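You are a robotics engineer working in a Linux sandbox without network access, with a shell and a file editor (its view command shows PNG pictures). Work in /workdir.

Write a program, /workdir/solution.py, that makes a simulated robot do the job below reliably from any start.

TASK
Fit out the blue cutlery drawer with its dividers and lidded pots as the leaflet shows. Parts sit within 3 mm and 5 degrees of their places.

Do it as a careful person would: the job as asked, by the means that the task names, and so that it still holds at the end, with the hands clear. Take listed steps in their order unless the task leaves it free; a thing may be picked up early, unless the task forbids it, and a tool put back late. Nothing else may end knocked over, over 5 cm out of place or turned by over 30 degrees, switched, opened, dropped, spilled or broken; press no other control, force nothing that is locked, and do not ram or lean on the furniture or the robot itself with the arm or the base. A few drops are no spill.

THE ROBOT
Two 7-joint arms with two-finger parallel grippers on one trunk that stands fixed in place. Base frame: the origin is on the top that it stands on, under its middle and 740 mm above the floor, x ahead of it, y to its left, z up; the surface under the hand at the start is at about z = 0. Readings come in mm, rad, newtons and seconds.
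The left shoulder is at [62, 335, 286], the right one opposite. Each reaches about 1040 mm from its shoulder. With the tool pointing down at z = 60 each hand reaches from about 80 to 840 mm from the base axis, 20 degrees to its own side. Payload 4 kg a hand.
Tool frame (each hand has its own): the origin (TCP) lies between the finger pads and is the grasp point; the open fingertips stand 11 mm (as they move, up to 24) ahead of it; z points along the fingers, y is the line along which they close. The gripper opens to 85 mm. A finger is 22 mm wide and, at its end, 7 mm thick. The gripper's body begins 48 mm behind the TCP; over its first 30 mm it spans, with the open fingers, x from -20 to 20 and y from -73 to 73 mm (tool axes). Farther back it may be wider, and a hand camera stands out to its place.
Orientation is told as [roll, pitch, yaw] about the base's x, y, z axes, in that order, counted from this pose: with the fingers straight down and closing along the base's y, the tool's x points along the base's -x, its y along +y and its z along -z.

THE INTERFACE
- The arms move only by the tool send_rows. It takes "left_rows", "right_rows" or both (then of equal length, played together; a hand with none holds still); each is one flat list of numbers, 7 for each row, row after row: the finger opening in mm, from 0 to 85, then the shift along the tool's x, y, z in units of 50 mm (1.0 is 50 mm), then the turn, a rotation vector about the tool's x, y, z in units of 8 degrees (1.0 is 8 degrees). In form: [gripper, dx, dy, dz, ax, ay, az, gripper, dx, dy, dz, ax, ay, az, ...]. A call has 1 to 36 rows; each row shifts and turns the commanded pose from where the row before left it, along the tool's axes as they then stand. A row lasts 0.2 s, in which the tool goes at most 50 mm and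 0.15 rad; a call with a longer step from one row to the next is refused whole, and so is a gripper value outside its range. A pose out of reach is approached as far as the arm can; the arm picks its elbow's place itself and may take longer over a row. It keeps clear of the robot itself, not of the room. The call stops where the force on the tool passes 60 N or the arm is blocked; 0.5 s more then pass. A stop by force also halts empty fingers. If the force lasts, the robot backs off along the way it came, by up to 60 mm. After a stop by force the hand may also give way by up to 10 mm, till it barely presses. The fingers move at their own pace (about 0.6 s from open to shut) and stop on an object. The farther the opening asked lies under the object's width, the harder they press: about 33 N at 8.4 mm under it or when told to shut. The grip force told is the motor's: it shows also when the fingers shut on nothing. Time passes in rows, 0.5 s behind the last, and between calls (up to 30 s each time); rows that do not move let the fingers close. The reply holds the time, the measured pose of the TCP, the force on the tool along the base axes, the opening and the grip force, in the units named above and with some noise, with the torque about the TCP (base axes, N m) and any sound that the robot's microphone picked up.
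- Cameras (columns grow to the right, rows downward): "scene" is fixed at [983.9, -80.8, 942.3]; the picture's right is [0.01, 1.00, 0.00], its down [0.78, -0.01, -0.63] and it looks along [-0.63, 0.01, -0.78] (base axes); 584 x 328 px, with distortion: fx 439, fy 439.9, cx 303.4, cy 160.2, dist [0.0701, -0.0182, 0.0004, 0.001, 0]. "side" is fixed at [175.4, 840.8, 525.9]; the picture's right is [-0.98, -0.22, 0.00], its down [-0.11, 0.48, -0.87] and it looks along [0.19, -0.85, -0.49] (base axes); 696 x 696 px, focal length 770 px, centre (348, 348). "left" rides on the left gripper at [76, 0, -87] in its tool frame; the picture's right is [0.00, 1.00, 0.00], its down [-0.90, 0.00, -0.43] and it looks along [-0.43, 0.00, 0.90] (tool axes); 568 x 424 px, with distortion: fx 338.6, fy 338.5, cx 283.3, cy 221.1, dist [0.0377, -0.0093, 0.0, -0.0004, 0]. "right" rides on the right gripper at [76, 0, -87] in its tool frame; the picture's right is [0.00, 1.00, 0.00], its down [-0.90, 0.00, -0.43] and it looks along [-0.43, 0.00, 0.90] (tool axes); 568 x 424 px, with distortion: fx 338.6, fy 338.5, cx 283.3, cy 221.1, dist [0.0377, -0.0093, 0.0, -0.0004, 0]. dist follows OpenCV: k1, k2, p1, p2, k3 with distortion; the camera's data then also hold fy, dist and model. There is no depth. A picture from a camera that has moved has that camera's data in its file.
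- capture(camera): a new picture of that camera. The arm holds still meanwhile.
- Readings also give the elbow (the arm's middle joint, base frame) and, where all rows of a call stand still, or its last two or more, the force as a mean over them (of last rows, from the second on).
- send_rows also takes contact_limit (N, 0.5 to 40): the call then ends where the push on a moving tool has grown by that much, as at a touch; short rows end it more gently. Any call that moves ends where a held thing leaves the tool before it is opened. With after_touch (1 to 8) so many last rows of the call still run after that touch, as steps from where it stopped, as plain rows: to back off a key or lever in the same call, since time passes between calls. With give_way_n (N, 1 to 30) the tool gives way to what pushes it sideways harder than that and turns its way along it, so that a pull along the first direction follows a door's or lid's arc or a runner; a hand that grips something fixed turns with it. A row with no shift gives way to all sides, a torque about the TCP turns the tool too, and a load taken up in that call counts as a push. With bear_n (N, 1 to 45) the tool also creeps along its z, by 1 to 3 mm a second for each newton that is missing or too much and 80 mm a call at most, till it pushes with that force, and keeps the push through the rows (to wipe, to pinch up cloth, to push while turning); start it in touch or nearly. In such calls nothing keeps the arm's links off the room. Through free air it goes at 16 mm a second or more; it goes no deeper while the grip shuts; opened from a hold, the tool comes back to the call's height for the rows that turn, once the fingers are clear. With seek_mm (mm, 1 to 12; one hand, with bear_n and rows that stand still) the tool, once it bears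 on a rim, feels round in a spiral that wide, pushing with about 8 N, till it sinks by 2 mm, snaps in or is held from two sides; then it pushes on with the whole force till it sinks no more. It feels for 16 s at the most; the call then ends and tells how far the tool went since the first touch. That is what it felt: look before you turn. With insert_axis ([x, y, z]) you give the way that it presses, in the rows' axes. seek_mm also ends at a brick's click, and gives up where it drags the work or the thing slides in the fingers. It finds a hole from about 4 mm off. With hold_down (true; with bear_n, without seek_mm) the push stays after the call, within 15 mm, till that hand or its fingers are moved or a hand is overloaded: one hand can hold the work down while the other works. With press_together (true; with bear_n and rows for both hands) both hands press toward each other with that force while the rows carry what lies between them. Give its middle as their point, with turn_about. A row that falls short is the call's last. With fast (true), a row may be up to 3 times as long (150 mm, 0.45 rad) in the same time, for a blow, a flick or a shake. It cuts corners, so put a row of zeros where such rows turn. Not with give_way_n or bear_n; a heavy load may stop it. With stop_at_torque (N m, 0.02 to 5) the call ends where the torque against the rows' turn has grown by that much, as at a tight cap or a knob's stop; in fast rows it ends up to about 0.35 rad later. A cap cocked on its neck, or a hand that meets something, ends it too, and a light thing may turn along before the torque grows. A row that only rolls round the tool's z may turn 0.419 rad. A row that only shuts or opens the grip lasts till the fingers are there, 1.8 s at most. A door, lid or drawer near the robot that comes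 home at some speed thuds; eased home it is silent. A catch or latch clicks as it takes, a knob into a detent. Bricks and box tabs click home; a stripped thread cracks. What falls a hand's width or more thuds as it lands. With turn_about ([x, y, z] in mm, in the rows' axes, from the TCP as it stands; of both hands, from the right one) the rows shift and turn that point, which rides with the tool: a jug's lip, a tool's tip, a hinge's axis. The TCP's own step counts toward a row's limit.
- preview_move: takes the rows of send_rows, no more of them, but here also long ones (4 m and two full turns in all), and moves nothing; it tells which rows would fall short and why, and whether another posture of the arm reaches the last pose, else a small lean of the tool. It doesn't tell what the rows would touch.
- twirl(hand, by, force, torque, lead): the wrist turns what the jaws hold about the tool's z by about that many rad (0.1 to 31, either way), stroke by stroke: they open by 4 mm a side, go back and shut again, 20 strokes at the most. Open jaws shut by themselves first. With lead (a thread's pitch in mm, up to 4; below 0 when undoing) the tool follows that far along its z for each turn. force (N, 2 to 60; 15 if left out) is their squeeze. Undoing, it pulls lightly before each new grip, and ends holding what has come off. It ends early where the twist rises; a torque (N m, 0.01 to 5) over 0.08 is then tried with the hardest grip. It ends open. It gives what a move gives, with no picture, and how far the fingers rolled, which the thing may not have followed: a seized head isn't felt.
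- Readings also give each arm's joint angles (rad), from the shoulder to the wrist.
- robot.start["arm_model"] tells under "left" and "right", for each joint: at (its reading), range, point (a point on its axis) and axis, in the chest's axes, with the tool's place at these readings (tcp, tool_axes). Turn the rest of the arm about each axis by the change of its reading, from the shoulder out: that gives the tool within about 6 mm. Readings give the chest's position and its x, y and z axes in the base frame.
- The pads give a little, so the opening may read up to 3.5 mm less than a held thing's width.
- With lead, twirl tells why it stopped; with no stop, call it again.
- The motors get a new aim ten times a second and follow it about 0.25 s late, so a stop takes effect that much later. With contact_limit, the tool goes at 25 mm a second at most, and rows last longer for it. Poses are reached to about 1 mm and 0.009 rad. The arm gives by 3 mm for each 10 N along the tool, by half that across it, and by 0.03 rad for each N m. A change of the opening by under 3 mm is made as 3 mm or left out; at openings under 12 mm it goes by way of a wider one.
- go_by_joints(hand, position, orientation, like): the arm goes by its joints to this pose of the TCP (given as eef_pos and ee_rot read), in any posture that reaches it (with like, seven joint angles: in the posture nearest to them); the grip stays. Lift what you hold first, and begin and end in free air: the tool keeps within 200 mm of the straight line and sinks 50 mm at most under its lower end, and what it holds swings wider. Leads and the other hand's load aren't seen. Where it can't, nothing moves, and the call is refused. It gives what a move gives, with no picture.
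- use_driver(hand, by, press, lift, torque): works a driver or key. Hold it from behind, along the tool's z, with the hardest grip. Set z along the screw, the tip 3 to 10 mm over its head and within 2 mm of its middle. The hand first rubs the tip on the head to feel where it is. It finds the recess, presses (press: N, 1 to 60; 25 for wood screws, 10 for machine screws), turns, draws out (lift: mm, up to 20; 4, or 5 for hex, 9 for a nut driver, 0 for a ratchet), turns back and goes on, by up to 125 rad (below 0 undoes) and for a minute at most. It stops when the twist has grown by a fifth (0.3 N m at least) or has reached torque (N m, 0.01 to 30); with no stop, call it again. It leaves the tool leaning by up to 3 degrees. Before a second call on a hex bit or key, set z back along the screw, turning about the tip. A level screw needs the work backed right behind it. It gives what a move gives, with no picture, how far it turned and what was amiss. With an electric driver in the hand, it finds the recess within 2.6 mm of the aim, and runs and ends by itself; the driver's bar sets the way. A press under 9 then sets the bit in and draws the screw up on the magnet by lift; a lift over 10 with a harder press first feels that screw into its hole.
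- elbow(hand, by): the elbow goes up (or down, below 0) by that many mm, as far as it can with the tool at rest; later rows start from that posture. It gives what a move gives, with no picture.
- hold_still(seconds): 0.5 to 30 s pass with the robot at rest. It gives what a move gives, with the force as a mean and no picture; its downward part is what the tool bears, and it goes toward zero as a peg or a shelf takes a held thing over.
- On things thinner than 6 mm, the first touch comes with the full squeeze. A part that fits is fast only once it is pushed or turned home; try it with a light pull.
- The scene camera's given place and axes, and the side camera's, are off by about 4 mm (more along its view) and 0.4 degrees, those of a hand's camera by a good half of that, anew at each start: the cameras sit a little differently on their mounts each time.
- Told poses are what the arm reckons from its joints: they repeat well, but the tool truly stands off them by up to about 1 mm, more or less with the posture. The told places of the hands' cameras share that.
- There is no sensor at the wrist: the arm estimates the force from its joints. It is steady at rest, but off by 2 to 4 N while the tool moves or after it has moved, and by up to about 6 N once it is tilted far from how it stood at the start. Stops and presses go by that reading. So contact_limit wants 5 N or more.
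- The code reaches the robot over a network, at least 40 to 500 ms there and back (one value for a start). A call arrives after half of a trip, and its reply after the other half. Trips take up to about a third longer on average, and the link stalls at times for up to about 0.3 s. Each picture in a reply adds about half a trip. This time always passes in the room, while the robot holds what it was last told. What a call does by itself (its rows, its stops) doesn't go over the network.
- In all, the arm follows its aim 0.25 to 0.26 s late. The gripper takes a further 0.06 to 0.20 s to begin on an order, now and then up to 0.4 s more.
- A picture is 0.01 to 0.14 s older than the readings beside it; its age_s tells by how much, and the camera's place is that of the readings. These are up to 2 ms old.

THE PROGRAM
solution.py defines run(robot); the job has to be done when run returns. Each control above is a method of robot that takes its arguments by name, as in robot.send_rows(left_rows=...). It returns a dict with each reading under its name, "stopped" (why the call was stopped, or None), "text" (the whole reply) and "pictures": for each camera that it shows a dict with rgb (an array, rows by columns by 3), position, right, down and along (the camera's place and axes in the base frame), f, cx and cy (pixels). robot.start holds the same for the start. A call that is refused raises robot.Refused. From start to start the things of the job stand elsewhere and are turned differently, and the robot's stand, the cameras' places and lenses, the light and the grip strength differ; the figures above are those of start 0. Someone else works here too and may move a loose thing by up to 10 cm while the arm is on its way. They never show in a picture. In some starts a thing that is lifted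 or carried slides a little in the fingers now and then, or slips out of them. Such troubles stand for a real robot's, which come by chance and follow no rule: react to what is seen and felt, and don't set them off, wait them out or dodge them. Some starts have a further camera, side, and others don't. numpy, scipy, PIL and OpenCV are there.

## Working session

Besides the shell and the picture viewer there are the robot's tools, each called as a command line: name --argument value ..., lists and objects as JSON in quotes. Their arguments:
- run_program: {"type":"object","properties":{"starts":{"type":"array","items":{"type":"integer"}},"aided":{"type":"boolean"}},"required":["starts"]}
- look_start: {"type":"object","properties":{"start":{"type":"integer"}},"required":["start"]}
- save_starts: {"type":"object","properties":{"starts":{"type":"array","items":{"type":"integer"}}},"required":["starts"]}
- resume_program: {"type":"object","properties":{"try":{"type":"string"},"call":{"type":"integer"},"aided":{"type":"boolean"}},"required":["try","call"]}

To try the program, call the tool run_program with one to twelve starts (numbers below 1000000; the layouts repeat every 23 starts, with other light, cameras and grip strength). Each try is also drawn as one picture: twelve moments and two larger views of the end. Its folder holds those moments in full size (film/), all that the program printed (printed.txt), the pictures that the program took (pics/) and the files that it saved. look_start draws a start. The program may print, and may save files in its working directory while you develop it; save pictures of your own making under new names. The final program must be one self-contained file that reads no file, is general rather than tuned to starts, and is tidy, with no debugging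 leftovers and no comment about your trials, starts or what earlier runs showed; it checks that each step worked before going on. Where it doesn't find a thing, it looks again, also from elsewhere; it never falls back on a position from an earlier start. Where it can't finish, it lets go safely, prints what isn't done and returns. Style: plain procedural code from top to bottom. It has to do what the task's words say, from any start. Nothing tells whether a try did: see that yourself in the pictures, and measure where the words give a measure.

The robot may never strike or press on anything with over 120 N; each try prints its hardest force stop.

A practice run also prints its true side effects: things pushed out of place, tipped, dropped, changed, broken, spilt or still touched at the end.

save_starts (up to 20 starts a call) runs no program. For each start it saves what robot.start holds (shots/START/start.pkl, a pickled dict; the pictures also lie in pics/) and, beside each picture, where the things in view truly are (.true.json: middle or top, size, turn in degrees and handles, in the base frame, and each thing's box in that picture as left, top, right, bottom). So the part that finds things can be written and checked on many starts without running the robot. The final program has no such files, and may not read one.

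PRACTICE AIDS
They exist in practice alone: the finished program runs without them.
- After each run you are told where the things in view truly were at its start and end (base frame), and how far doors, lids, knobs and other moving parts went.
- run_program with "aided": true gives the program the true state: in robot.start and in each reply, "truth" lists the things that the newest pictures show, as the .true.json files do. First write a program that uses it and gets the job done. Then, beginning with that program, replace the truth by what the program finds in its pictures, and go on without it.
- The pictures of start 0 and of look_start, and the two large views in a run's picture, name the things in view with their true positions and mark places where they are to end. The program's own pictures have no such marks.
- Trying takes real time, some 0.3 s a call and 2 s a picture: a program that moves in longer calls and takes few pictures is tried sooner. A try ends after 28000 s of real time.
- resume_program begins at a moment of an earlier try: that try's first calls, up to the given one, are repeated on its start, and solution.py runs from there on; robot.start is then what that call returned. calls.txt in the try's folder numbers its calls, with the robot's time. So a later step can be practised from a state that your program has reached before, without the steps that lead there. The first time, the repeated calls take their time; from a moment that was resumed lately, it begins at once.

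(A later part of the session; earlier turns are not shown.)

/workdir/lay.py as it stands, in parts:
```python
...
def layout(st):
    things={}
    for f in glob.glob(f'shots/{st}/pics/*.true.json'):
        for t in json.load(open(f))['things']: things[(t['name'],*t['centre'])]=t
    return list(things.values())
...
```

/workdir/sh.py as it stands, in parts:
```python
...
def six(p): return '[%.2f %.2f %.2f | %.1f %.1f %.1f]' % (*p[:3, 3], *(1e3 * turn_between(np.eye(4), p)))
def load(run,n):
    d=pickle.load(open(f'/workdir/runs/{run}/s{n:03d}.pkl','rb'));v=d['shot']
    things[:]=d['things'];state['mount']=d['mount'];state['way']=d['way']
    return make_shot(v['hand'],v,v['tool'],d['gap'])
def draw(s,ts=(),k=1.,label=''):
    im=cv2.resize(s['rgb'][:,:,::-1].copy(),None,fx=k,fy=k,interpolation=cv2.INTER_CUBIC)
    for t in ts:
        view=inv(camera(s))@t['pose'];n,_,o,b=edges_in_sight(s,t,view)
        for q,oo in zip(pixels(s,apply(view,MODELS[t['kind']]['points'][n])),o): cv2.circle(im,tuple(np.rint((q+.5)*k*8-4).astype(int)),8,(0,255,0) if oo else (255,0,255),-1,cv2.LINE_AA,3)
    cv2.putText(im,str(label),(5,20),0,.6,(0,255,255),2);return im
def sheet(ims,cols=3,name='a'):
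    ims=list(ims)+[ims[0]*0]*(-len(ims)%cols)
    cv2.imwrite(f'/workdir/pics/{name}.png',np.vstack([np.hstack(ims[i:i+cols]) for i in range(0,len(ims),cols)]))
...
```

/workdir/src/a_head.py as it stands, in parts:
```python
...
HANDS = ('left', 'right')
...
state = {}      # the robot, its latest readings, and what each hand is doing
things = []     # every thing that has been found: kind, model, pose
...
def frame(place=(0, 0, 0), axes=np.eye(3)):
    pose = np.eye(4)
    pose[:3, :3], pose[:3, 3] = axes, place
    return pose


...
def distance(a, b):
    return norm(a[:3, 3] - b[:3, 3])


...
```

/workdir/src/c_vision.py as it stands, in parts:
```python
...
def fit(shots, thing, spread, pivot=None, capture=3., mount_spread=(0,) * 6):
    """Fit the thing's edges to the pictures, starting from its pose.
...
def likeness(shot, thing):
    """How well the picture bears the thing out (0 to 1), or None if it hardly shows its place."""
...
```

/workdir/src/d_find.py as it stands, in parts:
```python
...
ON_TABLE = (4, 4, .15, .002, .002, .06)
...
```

View /workdir/pics/a.png

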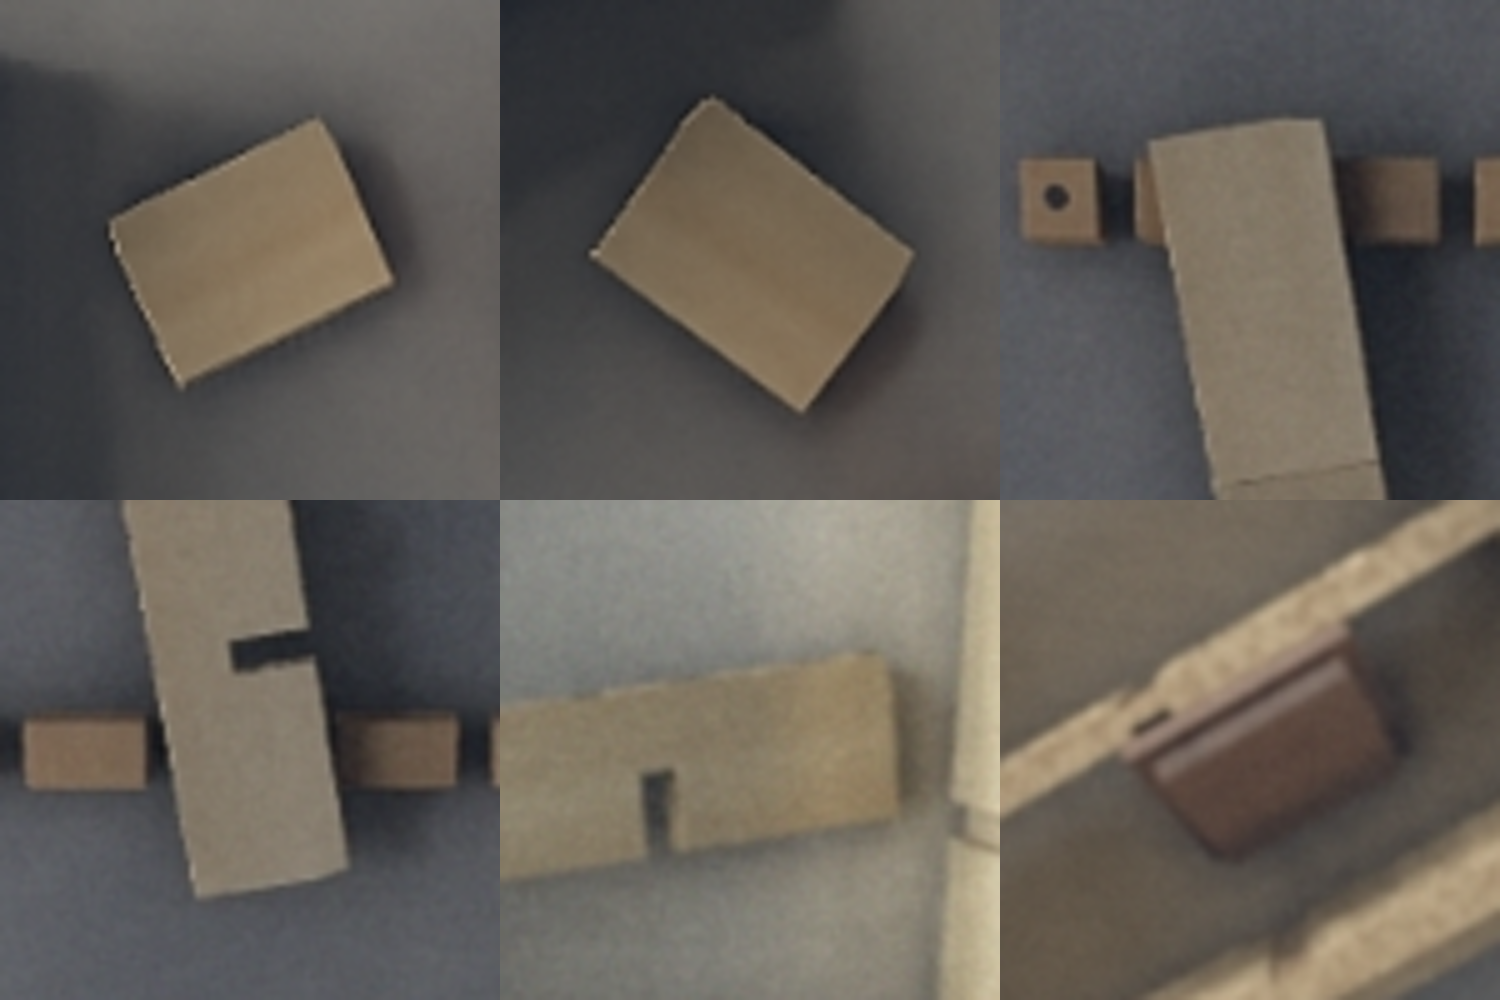

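```bash
cd /workdir; cat > t14.py <<'E'
from sh import *
import os
for run in ('013_start3',):
    for f in sorted(glob.glob(f'runs/{run}/s*.pkl'))[::2]:
        n=int(f[-7:-4]);d=pickle.load(open(f,'rb'));v=d['shot']
        axes=np.array([v['right'],v['down'],v['along']]).T
        eye=frame(v['position'],Rotation.from_matrix(axes).as_matrix())
        m=inv(v['tool'])@eye
        print(n,v['hand'][0],six(m),np.array(v['position']),v.get('age_s'), np.array(v['right']).round(5).tolist())
print(v.keys())
E
python t14.py | head -40; grep -B8 -A2 TROUBLE runs/013_start1/log.txt | cut -c1-150
```

```text
4 l [76.35 -0.68 -86.27 | -347.7 -347.8 1543.3] [391.7 -19.4 483.5] 0.074 [-0.0022, -1.0, -0.0001]
10 l [74.80 0.40 -86.82 | -349.3 -350.6 1542.7] [189.  -95.8 318.4] 0.076 [-0.6416, 0.767, -0.0008]
16 l [76.61 -0.16 -86.48 | -349.6 -346.8 1542.9] [397.  103.6 318.3] 0.083 [0.7073, -0.7069, -0.0002]
25 l [76.17 -0.66 -86.65 | -347.2 -347.7 1541.5] [300.   72.2 196. ] 0.085 [0.0007, -1.0, 0.0014]
32 l [76.28 -0.66 -86.41 | -347.4 -349.6 1541.7] [397.  330.8 430.6] 0.072 [-0.0036, -1.0, 0.0025]
39 r [75.64 0.63 -86.73 | -350.6 -348.3 1542.5] [291.2  76.7 386.6] 0.072 [1.0, -0.0019, 0.0014]
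45 r [76.37 0.26 -86.65 | -348.8 -348.3 1542.0] [392.9 102.5 318.5] 0.087 [0.7079, -0.7064, -0.0017]
52 r [75.60 -0.33 -86.60 | -347.2 -350.4 1543.3] [ 361.1 -144.9  197. ] 0.064 [-1.0, -0.001, -0.0018]
61 r [76.40 -0.03 -86.60 | -348.2 -347.5 1542.9] [296.9 -69.1 456.7] 0.09 [0.0034, -1.0, 0.0005]
67 r [76.35 -0.24 -86.69 | -346.9 -347.5 1543.0] [ 521.3 -329.4  483.1] 0.069 [-0.0009, -1.0, 0.0045]
73 r [76.24 -0.52 -86.85 | -346.7 -348.5 1541.9] [ 333.  -513.7  466.8] 0.073 [-0.5722, -0.8202, -0.0023]
86 l [76.33 -0.70 -86.75 | -346.1 -348.1 1543.5] [387.1 446.5 127.2] 0.075 [-0.0006, -1.0, 0.0009]
95 l [74.86 -0.69 -86.70 | -347.3 -349.7 1541.8] [220.7 -75.  295.6] 0.068 [-1.0, -0.0036, 0.0004]
101 l [74.80 -0.38 -86.40 | -348.2 -350.2 1542.1] [219.7 -76.3 173.5] 0.071 [-1.0, -0.0002, -0.0013]
110 l [76.44 -0.87 -86.59 | -348.9 -348.2 1541.6] [385.9 311.  219.7] 0.094 [-0.0025, -1.0, 0.0003]
120 l [76.26 -0.74 -86.67 | -347.6 -347.7 1542.1] [385.8 311.5 130.1] 0.086 [-0.002, -1.0, 0.0029]
128 l [76.26 -0.55 -86.57 | -348.1 -347.1 1542.1] [366.2 -68.1 202. ] 0.079 [0.0002, -1.0, 0.0005]
138 l [76.37 -0.65 -86.05 | -347.7 -350.0 1542.1] [365.5 -68.5 281.8] 0.09 [-0.0005, -1.0, -0.0015]
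151 l [76.44 -0.68 -86.60 | -348.0 -349.6 1542.0] [386.8 402.  130.1] 0.087 [-0.0053, -1.0, 0.0029]
160 l [76.50 -0.84 -86.51 | -347.3 -347.1 1541.9] [366.6   1.  296.8] 0.073 [-0.0027, -1.0, 0.005]
172 l [76.28 -0.85 -86.55 | -348.9 -347.8 1543.0] [368.1   1.6 189.6] 0.085 [0.0014, -1.0, 0.0058]
181 l [76.17 -0.84 -86.65 | -347.5 -348.4 1543.2] [386.4 356.9 219.7] 0.07 [-0.0002, -1.0, -0.0025]
188 l [76.37 -0.92 -86.45 | -347.4 -347.6 1542.7] [386.2 355.8 129.3] 0.065 [-0.0006, -1.0, -0.0021]
196 l [75.89 -1.01 -86.83 | -346.4 -348.7 1541.4] [365.3  70.9 201.8] 0.092 [0.0025, -1.0, 0.0003]
203 l [76.16 -0.71 -86.27 | -347.2 -347.8 1541.6] [366.2  70.4 248.4] 0.09 [0.0027, -1.0, 0.0014]
213 l [74.80 -0.42 -86.68 | -347.2 -351.1 1542.7] [ 220.8 -344.4  148.5] 0.087 [-1.0, 0.0025, -0.0006]
222 l [74.89 -0.86 -86.61 | -347.9 -350.4 1540.9] [334.5  -9.2 315.5] 0.076 [-1.0, 0.0035, 0.0033]
231 l [74.74 -0.66 -86.75 | -348.7 -349.2 1542.0] [335.   -9.6 156.9] 0.071 [-1.0, 0.0028, -0.0022]
240 l [75.10 -0.25 -86.80 | -347.9 -350.8 1542.8] [ 272.6 -374.1  220.3] 0.078 [-1.0, 0.0006, 0.0033]
250 l [74.90 -0.81 -86.60 | -348.2 -350.6 1541.2] [ 270.2 -373.   129.8] 0.064 [-1.0, 0.006, -0.0017]
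258 l [75.00 -0.52 -87.00 | -348.5 -349.5 1541.9] [335.7  29.9 202.4] 0.089 [-1.0, -0.0006, 0.0023]
268 l [74.77 -0.36 -86.25 | -348.3 -350.4 1541.8] [334.2  29.9 249.1] 0.095 [-1.0, -0.0005, -0.0105]
282 r [76.50 -0.11 -87.09 | -347.8 -346.7 1542.1] [ 312.7 -418.   139.5] 0.076 [0.1407, -0.9901, 0.0033]
290 r [75.69 0.86 -86.90 | -348.5 -346.8 1541.7] [186.4  -6.7 311.3] 0.067 [1.0, 0.0016, 0.0025]
299 r [75.77 0.78 -86.80 | -347.6 -347.4 1543.1] [185.4  -8.1 154.7] 0.066 [1.0, 0.0099, 0.0022]
308 r [75.94 -0.76 -86.65 | -348.5 -348.1 1540.8] [ 388.8 -449.4  248. ] 0.076 [-0.6161, -0.7876, 0.0029]
318 r [76.01 -0.23 -86.81 | -347.6 -349.8 1542.7] [ 387.8 -448.4  157.7] 0.075 [-0.6147, -0.7887, 0.0077]
325 r [75.86 0.49 -86.97 | -349.6 -346.3 1541.9] [185.4  41.  231.9] 0.086 [1.0, 0.0009, 0.0089]
335 r [75.98 0.47 -86.52 | -350.4 -348.6 1541.1] [185.5  41.1 277.6] 0.082 [1.0, -0.0008, 0.0059]
348 r [76.46 0.30 -86.90 | -348.0 -347.5 1542.1] [ 500.5 -176.1  123. ] 0.069 [0.76, -0.65, 0.0041]
  ## confirm 0.56 [-1.18 0.17 -0.02 | -0.1 0.2 -2.5]
380 656.7 r send 2  [320.7, -470.5, 85.9] [-0.003, -0.003, 2.292] F [-1.5, -1.1, -0.6] [0.28, -0.31, 0.07] 39.5 0.0  
381 657.8 r go_b 0  [319.8, -469.7, 81.7] [-0.003, -0.003, 2.292] F [-0.5, -0.9, 0.0] [0.38, -0.04, 0.12] 39.5 0.0  
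382 658.9 r go_b 0  [320.0, -469.9, 81.8] [-0.003, -0.002, 2.283] F [-0.5, -1.2, -0.5] [0.48, -0.01, 0.07] 39.5 0.0  
383 659.9 r go_b 0  [320.9, -469.4, 80.9] [0.003, 0.007, 2.284] F [-0.2, -1.1, -1.8] [0.29, -0.05, 0.01] 39.5 0.0  
384 661.0 r go_b 0  [321.2, -469.7, 81.2] [0.005, -0.002, 2.285] F [-0.2, -0.5, -1.3] [0.25, -0.06, -0.14] 39.5 0.0  
385 664.8 r send 15 {'contact_limit': 10} [320.6, -469.1, 36.4] [0.005, -0.002, 2.283] F [1.8, -1.2, 1.3] [0.41, 0.1, 0.29] 39.5 0.1  
386 look right
!!!! TROUBLE the lid is not where it was
  ## confirm 0.47 [0.50 1.21 -0.30 | -0.5 -0.0 2.9]
Traceback (most recent call last):
```

```bash
cd /workdir; cat > t14.py <<'E'
from sh import *
for run in ('013_start3','013_start5','013_start12','013_start1'):
    ns=[int(f[-7:-4]) for f in sorted(glob.glob(f'runs/{run}/s*.pkl'))]
    for hand in HANDS:
      for mode in (0,1):
        S=[s for s in (load(run,n) for n in ns[1:20]) if s['hand']==hand][:7]
        load(run,ns[1]);d=things[0];state['mount']={h:np.eye(4) for h in HANDS}
        M=inv(S[0]['tool'])@S[0]['eye']
        if mode:
            for s in S: s['eye']=s['tool']@M
        d['pose'],state['mount'][hand]=fit(S,d,(10,10,0,0,0,.03),capture=9,mount_spread=(3,3,5,.007,.007,.007))
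        R=np.array([(inv(d['pose'])@fit([s],d,(3,3,0,0,0,.01),capture=3)[0])[:2,3] for s in S])
        print(run,hand,mode,six(M@state['mount'][hand]),d['pose'][:2,3],'rms %.2f'%np.sqrt((R**2).sum(1).mean()),'%.2f'%np.mean([likeness(s,d) for s in S]))
ims=[]
for run,n in (('013_start1',379),('013_start1',386),('013_start0',380),('013_start0',383)):
    s=load(run,n);t=min([t for t in things if t['kind']=='lid'],key=lambda t:distance(t['pose'],s['tool']))
    t['pose']=fit([s],t,ON_TABLE)[0];ims.append(draw(s,[t],1.5,'%s %d %.2f'%(run,n,likeness(s,t))))
sheet(ims,2)
E
python t14.py
```

```text
013_start3 left 0 [72.33 -0.98 -84.47 | -351.3 -351.6 1538.8] [290.67   0.89] rms 0.28 0.90
013_start3 left 1 [73.53 -0.29 -84.50 | -351.4 -350.4 1538.4] [289.59   0.13] rms 0.25 0.90
013_start3 right 0 [76.76 0.23 -89.91 | -348.6 -348.7 1545.9] [290.92   0.46] rms 0.20 0.90
013_start3 right 1 [76.60 -0.33 -89.79 | -347.1 -348.9 1547.5] [289.88   0.25] rms 0.29 0.89
013_start5 left 0 [73.54 -0.50 -87.18 | -354.3 -348.1 1541.0] [340.83 -48.98] rms 0.28 0.88
013_start5 left 1 [74.46 0.40 -86.87 | -353.5 -348.3 1541.6] [340.35 -49.86] rms 0.26 0.90
013_start5 right 0 [72.01 0.18 -78.89 | -348.7 -343.9 1541.5] [340.65 -49.62] rms 0.28 0.91
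013_start5 right 1 [72.22 -0.49 -78.78 | -349.9 -344.6 1538.6] [340.13 -49.91] rms 0.33 0.91
013_start12 left 0 [72.01 1.01 -85.28 | -352.4 -346.0 1544.6] [290.32   1.04] rms 0.38 0.83
013_start12 left 1 [72.42 2.51 -84.91 | -349.5 -348.3 1543.5] [289.81   0.54] rms 0.23 0.87
013_start12 right 0 [78.70 0.96 -91.84 | -344.7 -344.3 1540.0] [290.1    0.06] rms 0.31 0.89
013_start12 right 1 [78.96 0.81 -91.56 | -345.8 -345.6 1540.5] [289.75  -0.06] rms 0.41 0.89
013_start1 left 0 [73.73 -0.21 -91.48 | -352.8 -348.9 1541.5] [339.5  -48.97] rms 0.33 0.87
013_start1 left 1 [75.07 -0.30 -91.27 | -352.8 -350.1 1541.1] [339.55 -50.1 ] rms 0.40 0.86
013_start1 right 0 [72.58 -0.68 -81.11 | -352.8 -347.8 1542.9] [340.41 -49.18] rms 0.39 0.86
013_start1 right 1 [71.49 -1.45 -81.39 | -353.4 -346.7 1543.7] [340.09 -49.75] rms 0.47 0.86
```

View /workdir/pics/a.png

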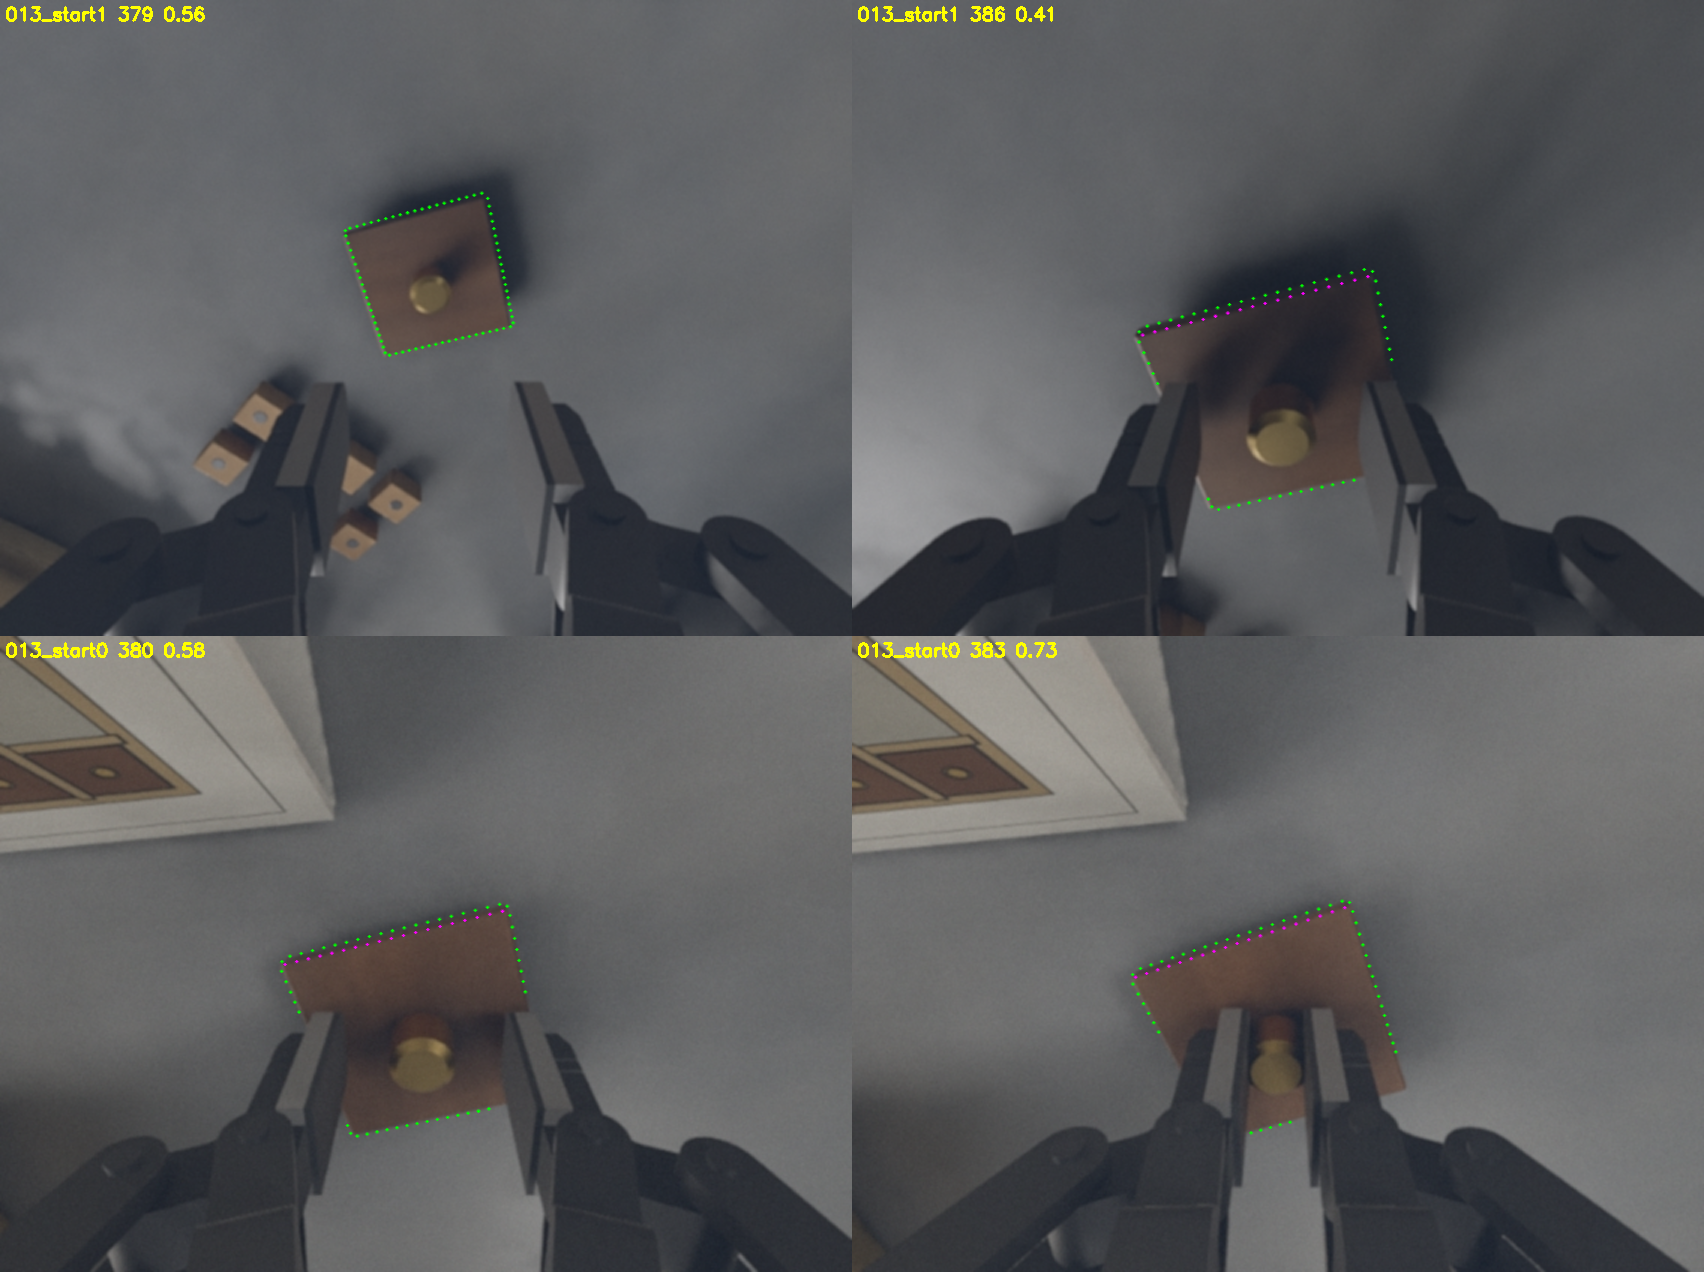

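```bash
cd /workdir; for f in runs/01[123]_start*/log.txt; do awk '/==== take/{k=($3=="lid"); if(k) printf "\n%s %s ", FILENAME, $0} k&&/## held/{printf "| %s %s ", $3,$10}' $f; done | sed 's/runs.//;s/.log.txt ==== take lid//' | cut -c1-200; echo; cat > t14.py <<'E'
from sh import *
ims=[]
for run,n in (('013_start0',380),('013_start3',348),('013_start0',349)):
    s=load(run,n);ims.append(cv2.resize(s['rgb'][215:335,225:345,::-1],None,fx=5,fy=5,interpolation=cv2.INTER_CUBIC))
sheet(ims,3)
E
python t14.py
```

```text
011_start1 [ 513.12 -589.47   -0.06] 28.2 right 315 lean 0 call 385 | 0.91 -27.1] | 0.90 -34.9] | 0.81 -34.1] | 0.82 -32.7] | -1.00 -29.8] 
011_start1 [ 321.34 -468.7    -0.33] 56.0 right 255 lean 0 call 425 | 0.39 16.3] | 0.90 23.6] | 0.78 20.7] | 0.78 22.6] | 0.70 32.5] 
013_start0 [ 385.7  -344.89   -0.15] 50.1 right 315 lean 0 call 336 | 0.60 -6.5] | 0.68 1.8] | 0.94 0.5] 
013_start0 [ 499.75 -371.54   -0.01] 3.2 right 345 lean 0 call 369 | 0.68 83.3] 
013_start1 [ 513.07 -589.56    0.01] 27.8 right 315 lean 0 call 337 | 0.82 1.3] | 0.94 -2.1] | 0.93 0.6] 
013_start1 [ 321.18 -468.7    -0.27] 56.2 right 255 lean 0 call 373 
013_start12 [ 448.2  -379.87   -0.11] 61.6 right 315 lean 0 call 332 | 0.79 3.6] | 0.94 -11.7] | 0.93 -15.8] 
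013_start12 [ 566.83 -347.18   -0.01] 81.2 right 255 lean 0 call 365 | 0.79 67.4] | 0.95 86.4] | 0.93 83.4] 
013_start3 [ 450.21 -233.92   -0.23] 34.1 right 15 lean 0 call 335 | 0.95 -105.3] | 0.80 -104.6] | 0.97 -107.8] 
013_start3 [  26.55 -228.76   -0.05] 37.1 right 75 lean -28 call 371 | 0.82 69.2] | 0.73 79.3] | 0.67 85.7] 
013_start5 [ 481.11 -471.91   -0.13] 24.7 right 315 lean 0 call 335 | 0.84 -7.5] | 0.95 -6.2] | 0.93 -8.3] 
013_start5 [ 169.68 -312.08   -0.21] 76.0 left 315 lean -16 call 368 | 0.99 5.7] | 0.86 5.3] | 0.91 8.0] 
```

View /workdir/pics/a.png

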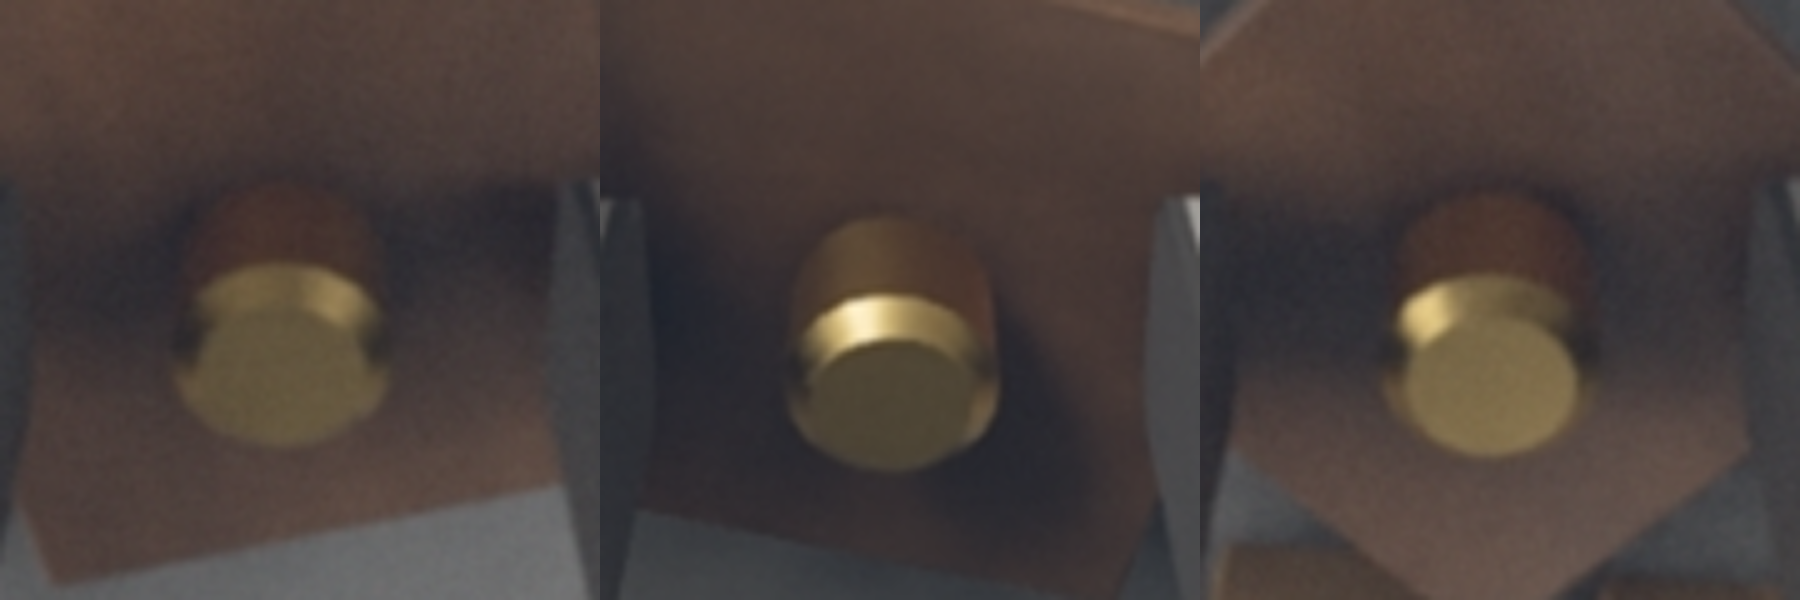

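```bash
cd /workdir; python - <<'E'
from lay import *
for st in range(23):
    L=layout(st)
    lf=[t for t in L if t['name']=='leaflet'][0];d=[t for t in L if 'drawer' in t['name']][0]
    o=[t for t in L if t['name'] in('beech pot','walnut lid')]
    print(st,d['centre'][:2],lf['centre'],lf['size'],lf['yaw'],lf['tilt'],'maxx',max(t['centre'][0] for t in o),'miny',min(t['centre'][1] for t in o),'short',[t['centre'][:2] for t in L if 'short' in t['name']][:1],'cross',[t['centre'][:2] for t in L if 'cross' in t['name']], {t['name'] for t in L}-{'leaflet','beech pot','walnut lid','cross divider','long divider','short divider','cutlery drawer'})
E
```

```text
0 [366.0, -50.0] [672.0, -162.0, 133.0] [420.0, 193.0, 265.0] -96.0 0 maxx 498.0 miny -601.0 short [[270.0, -350.0]] cross [[360.0, 395.0]] set()
1 [366.0, -50.0] [677.0, -5.0, 133.0] [420.0, 193.0, 265.0] -86.0 0 maxx 512.0 miny -590.0 short [[270.0, -350.0]] cross [[360.0, 395.0]] set()
2 [366.0, -50.0] [669.0, -62.0, 133.0] [420.0, 193.0, 265.0] -91.0 0 maxx 471.0 miny -502.0 short [[270.0, -350.0]] cross [[360.0, 395.0]] set()
3 [316.0, 0.0] [631.0, -59.0, 133.0] [420.0, 193.0, 265.0] -94.0 0 maxx 450.0 miny -433.0 short [[220.0, -300.0]] cross [[310.0, 445.0]] set()
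4 [366.0, -50.0] [683.0, -72.0, 133.0] [420.0, 193.0, 265.0] -90.0 0 maxx 568.0 miny -514.0 short [[270.0, -350.0]] cross [[360.0, 395.0]] set()
5 [366.0, -50.0] [688.0, -126.0, 133.0] [420.0, 193.0, 265.0] -86.0 0 maxx 493.0 miny -606.0 short [[270.0, -350.0]] cross [[360.0, 395.0]] set()
6 [366.0, 0.0] [676.0, 59.0, 133.0] [420.0, 193.0, 265.0] -88.0 0 maxx 476.0 miny -524.0 short [[270.0, -300.0]] cross [[360.0, 445.0]] set()
7 [316.0, 0.0] [611.0, 33.0, 133.0] [420.0, 193.0, 265.0] -92.0 0 maxx 485.0 miny -557.0 short [[220.0, -300.0]] cross [[310.0, 445.0]] set()
8 [316.0, 0.0] [623.0, -117.0, 133.0] [420.0, 193.0, 265.0] -94.0 0 maxx 411.0 miny -557.0 short [[220.0, -300.0]] cross [[310.0, 445.0]] set()
9 [366.0, -100.0] [699.0, -150.0, 133.0] [420.0, 193.0, 265.0] -90.0 0 maxx 467.0 miny -618.0 short [[270.0, -400.0]] cross [[360.0, 345.0]] set()
10 [366.0, -50.0] [678.0, -137.0, 133.0] [420.0, 193.0, 265.0] -88.0 0 maxx 484.0 miny -545.0 short [[270.0, -350.0]] cross [[360.0, 395.0]] set()
11 [366.0, -100.0] [664.0, -162.0, 133.0] [420.0, 193.0, 265.0] -90.0 0 maxx 452.0 miny -587.0 short [[270.0, -400.0]] cross [[360.0, 345.0]] set()
12 [316.0, 0.0] [610.0, 99.0, 133.0] [420.0, 193.0, 265.0] -93.0 0 maxx 567.0 miny -416.0 short [[220.0, -300.0]] cross [[310.0, 445.0]] set()
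13 [316.0, 0.0] [620.0, 71.0, 133.0] [420.0, 193.0, 265.0] -87.0 0 maxx 416.0 miny -532.0 short [[220.0, -300.0]] cross [[310.0, 445.0]] set()
14 [366.0, -50.0] [702.0, -64.0, 133.0] [420.0, 193.0, 265.0] -89.0 0 maxx 496.0 miny -436.0 short [[270.0, -350.0]] cross [[360.0, 395.0]] set()
15 [316.0, 0.0] [625.0, 30.0, 133.0] [420.0, 193.0, 265.0] -90.0 0 maxx 515.0 miny -542.0 short [[220.0, -300.0]] cross [[310.0, 445.0]] set()
16 [366.0, -50.0] [668.0, -13.0, 133.0] [420.0, 193.0, 265.0] -94.0 0 maxx 551.0 miny -443.0 short [[270.0, -350.0]] cross [[360.0, 395.0]] set()
17 [366.0, -50.0] [682.0, -50.0, 133.0] [420.0, 193.0, 265.0] -83.0 0 maxx 597.0 miny -557.0 short [[270.0, -350.0]] cross [[360.0, 395.0]] set()
18 [366.0, -50.0] [677.0, 16.0, 133.0] [420.0, 193.0, 265.0] -95.0 0 maxx 553.0 miny -450.0 short [[270.0, -350.0]] cross [[360.0, 395.0]] set()
19 [366.0, 0.0] [679.0, -65.0, 133.0] [420.0, 193.0, 265.0] -88.0 0 maxx 436.0 miny -536.0 short [[270.0, -300.0]] cross [[360.0, 445.0]] set()
20 [366.0, -50.0] [683.0, 51.0, 133.0] [420.0, 193.0, 265.0] -85.0 0 maxx 401.0 miny -567.0 short [[270.0, -350.0]] cross [[360.0, 395.0]] set()
21 [316.0, 0.0] [609.0, -26.0, 133.0] [420.0, 193.0, 265.0] -88.0 0 maxx 476.0 miny -483.0 short [[220.0, -300.0]] cross [[310.0, 445.0]] set()
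22 [366.0, 0.0] [674.0, 57.0, 133.0] [420.0, 193.0, 265.0] -96.0 0 maxx 496.0 miny -419.0 short [[270.0, -300.0]] cross [[360.0, 445.0]] set()
```

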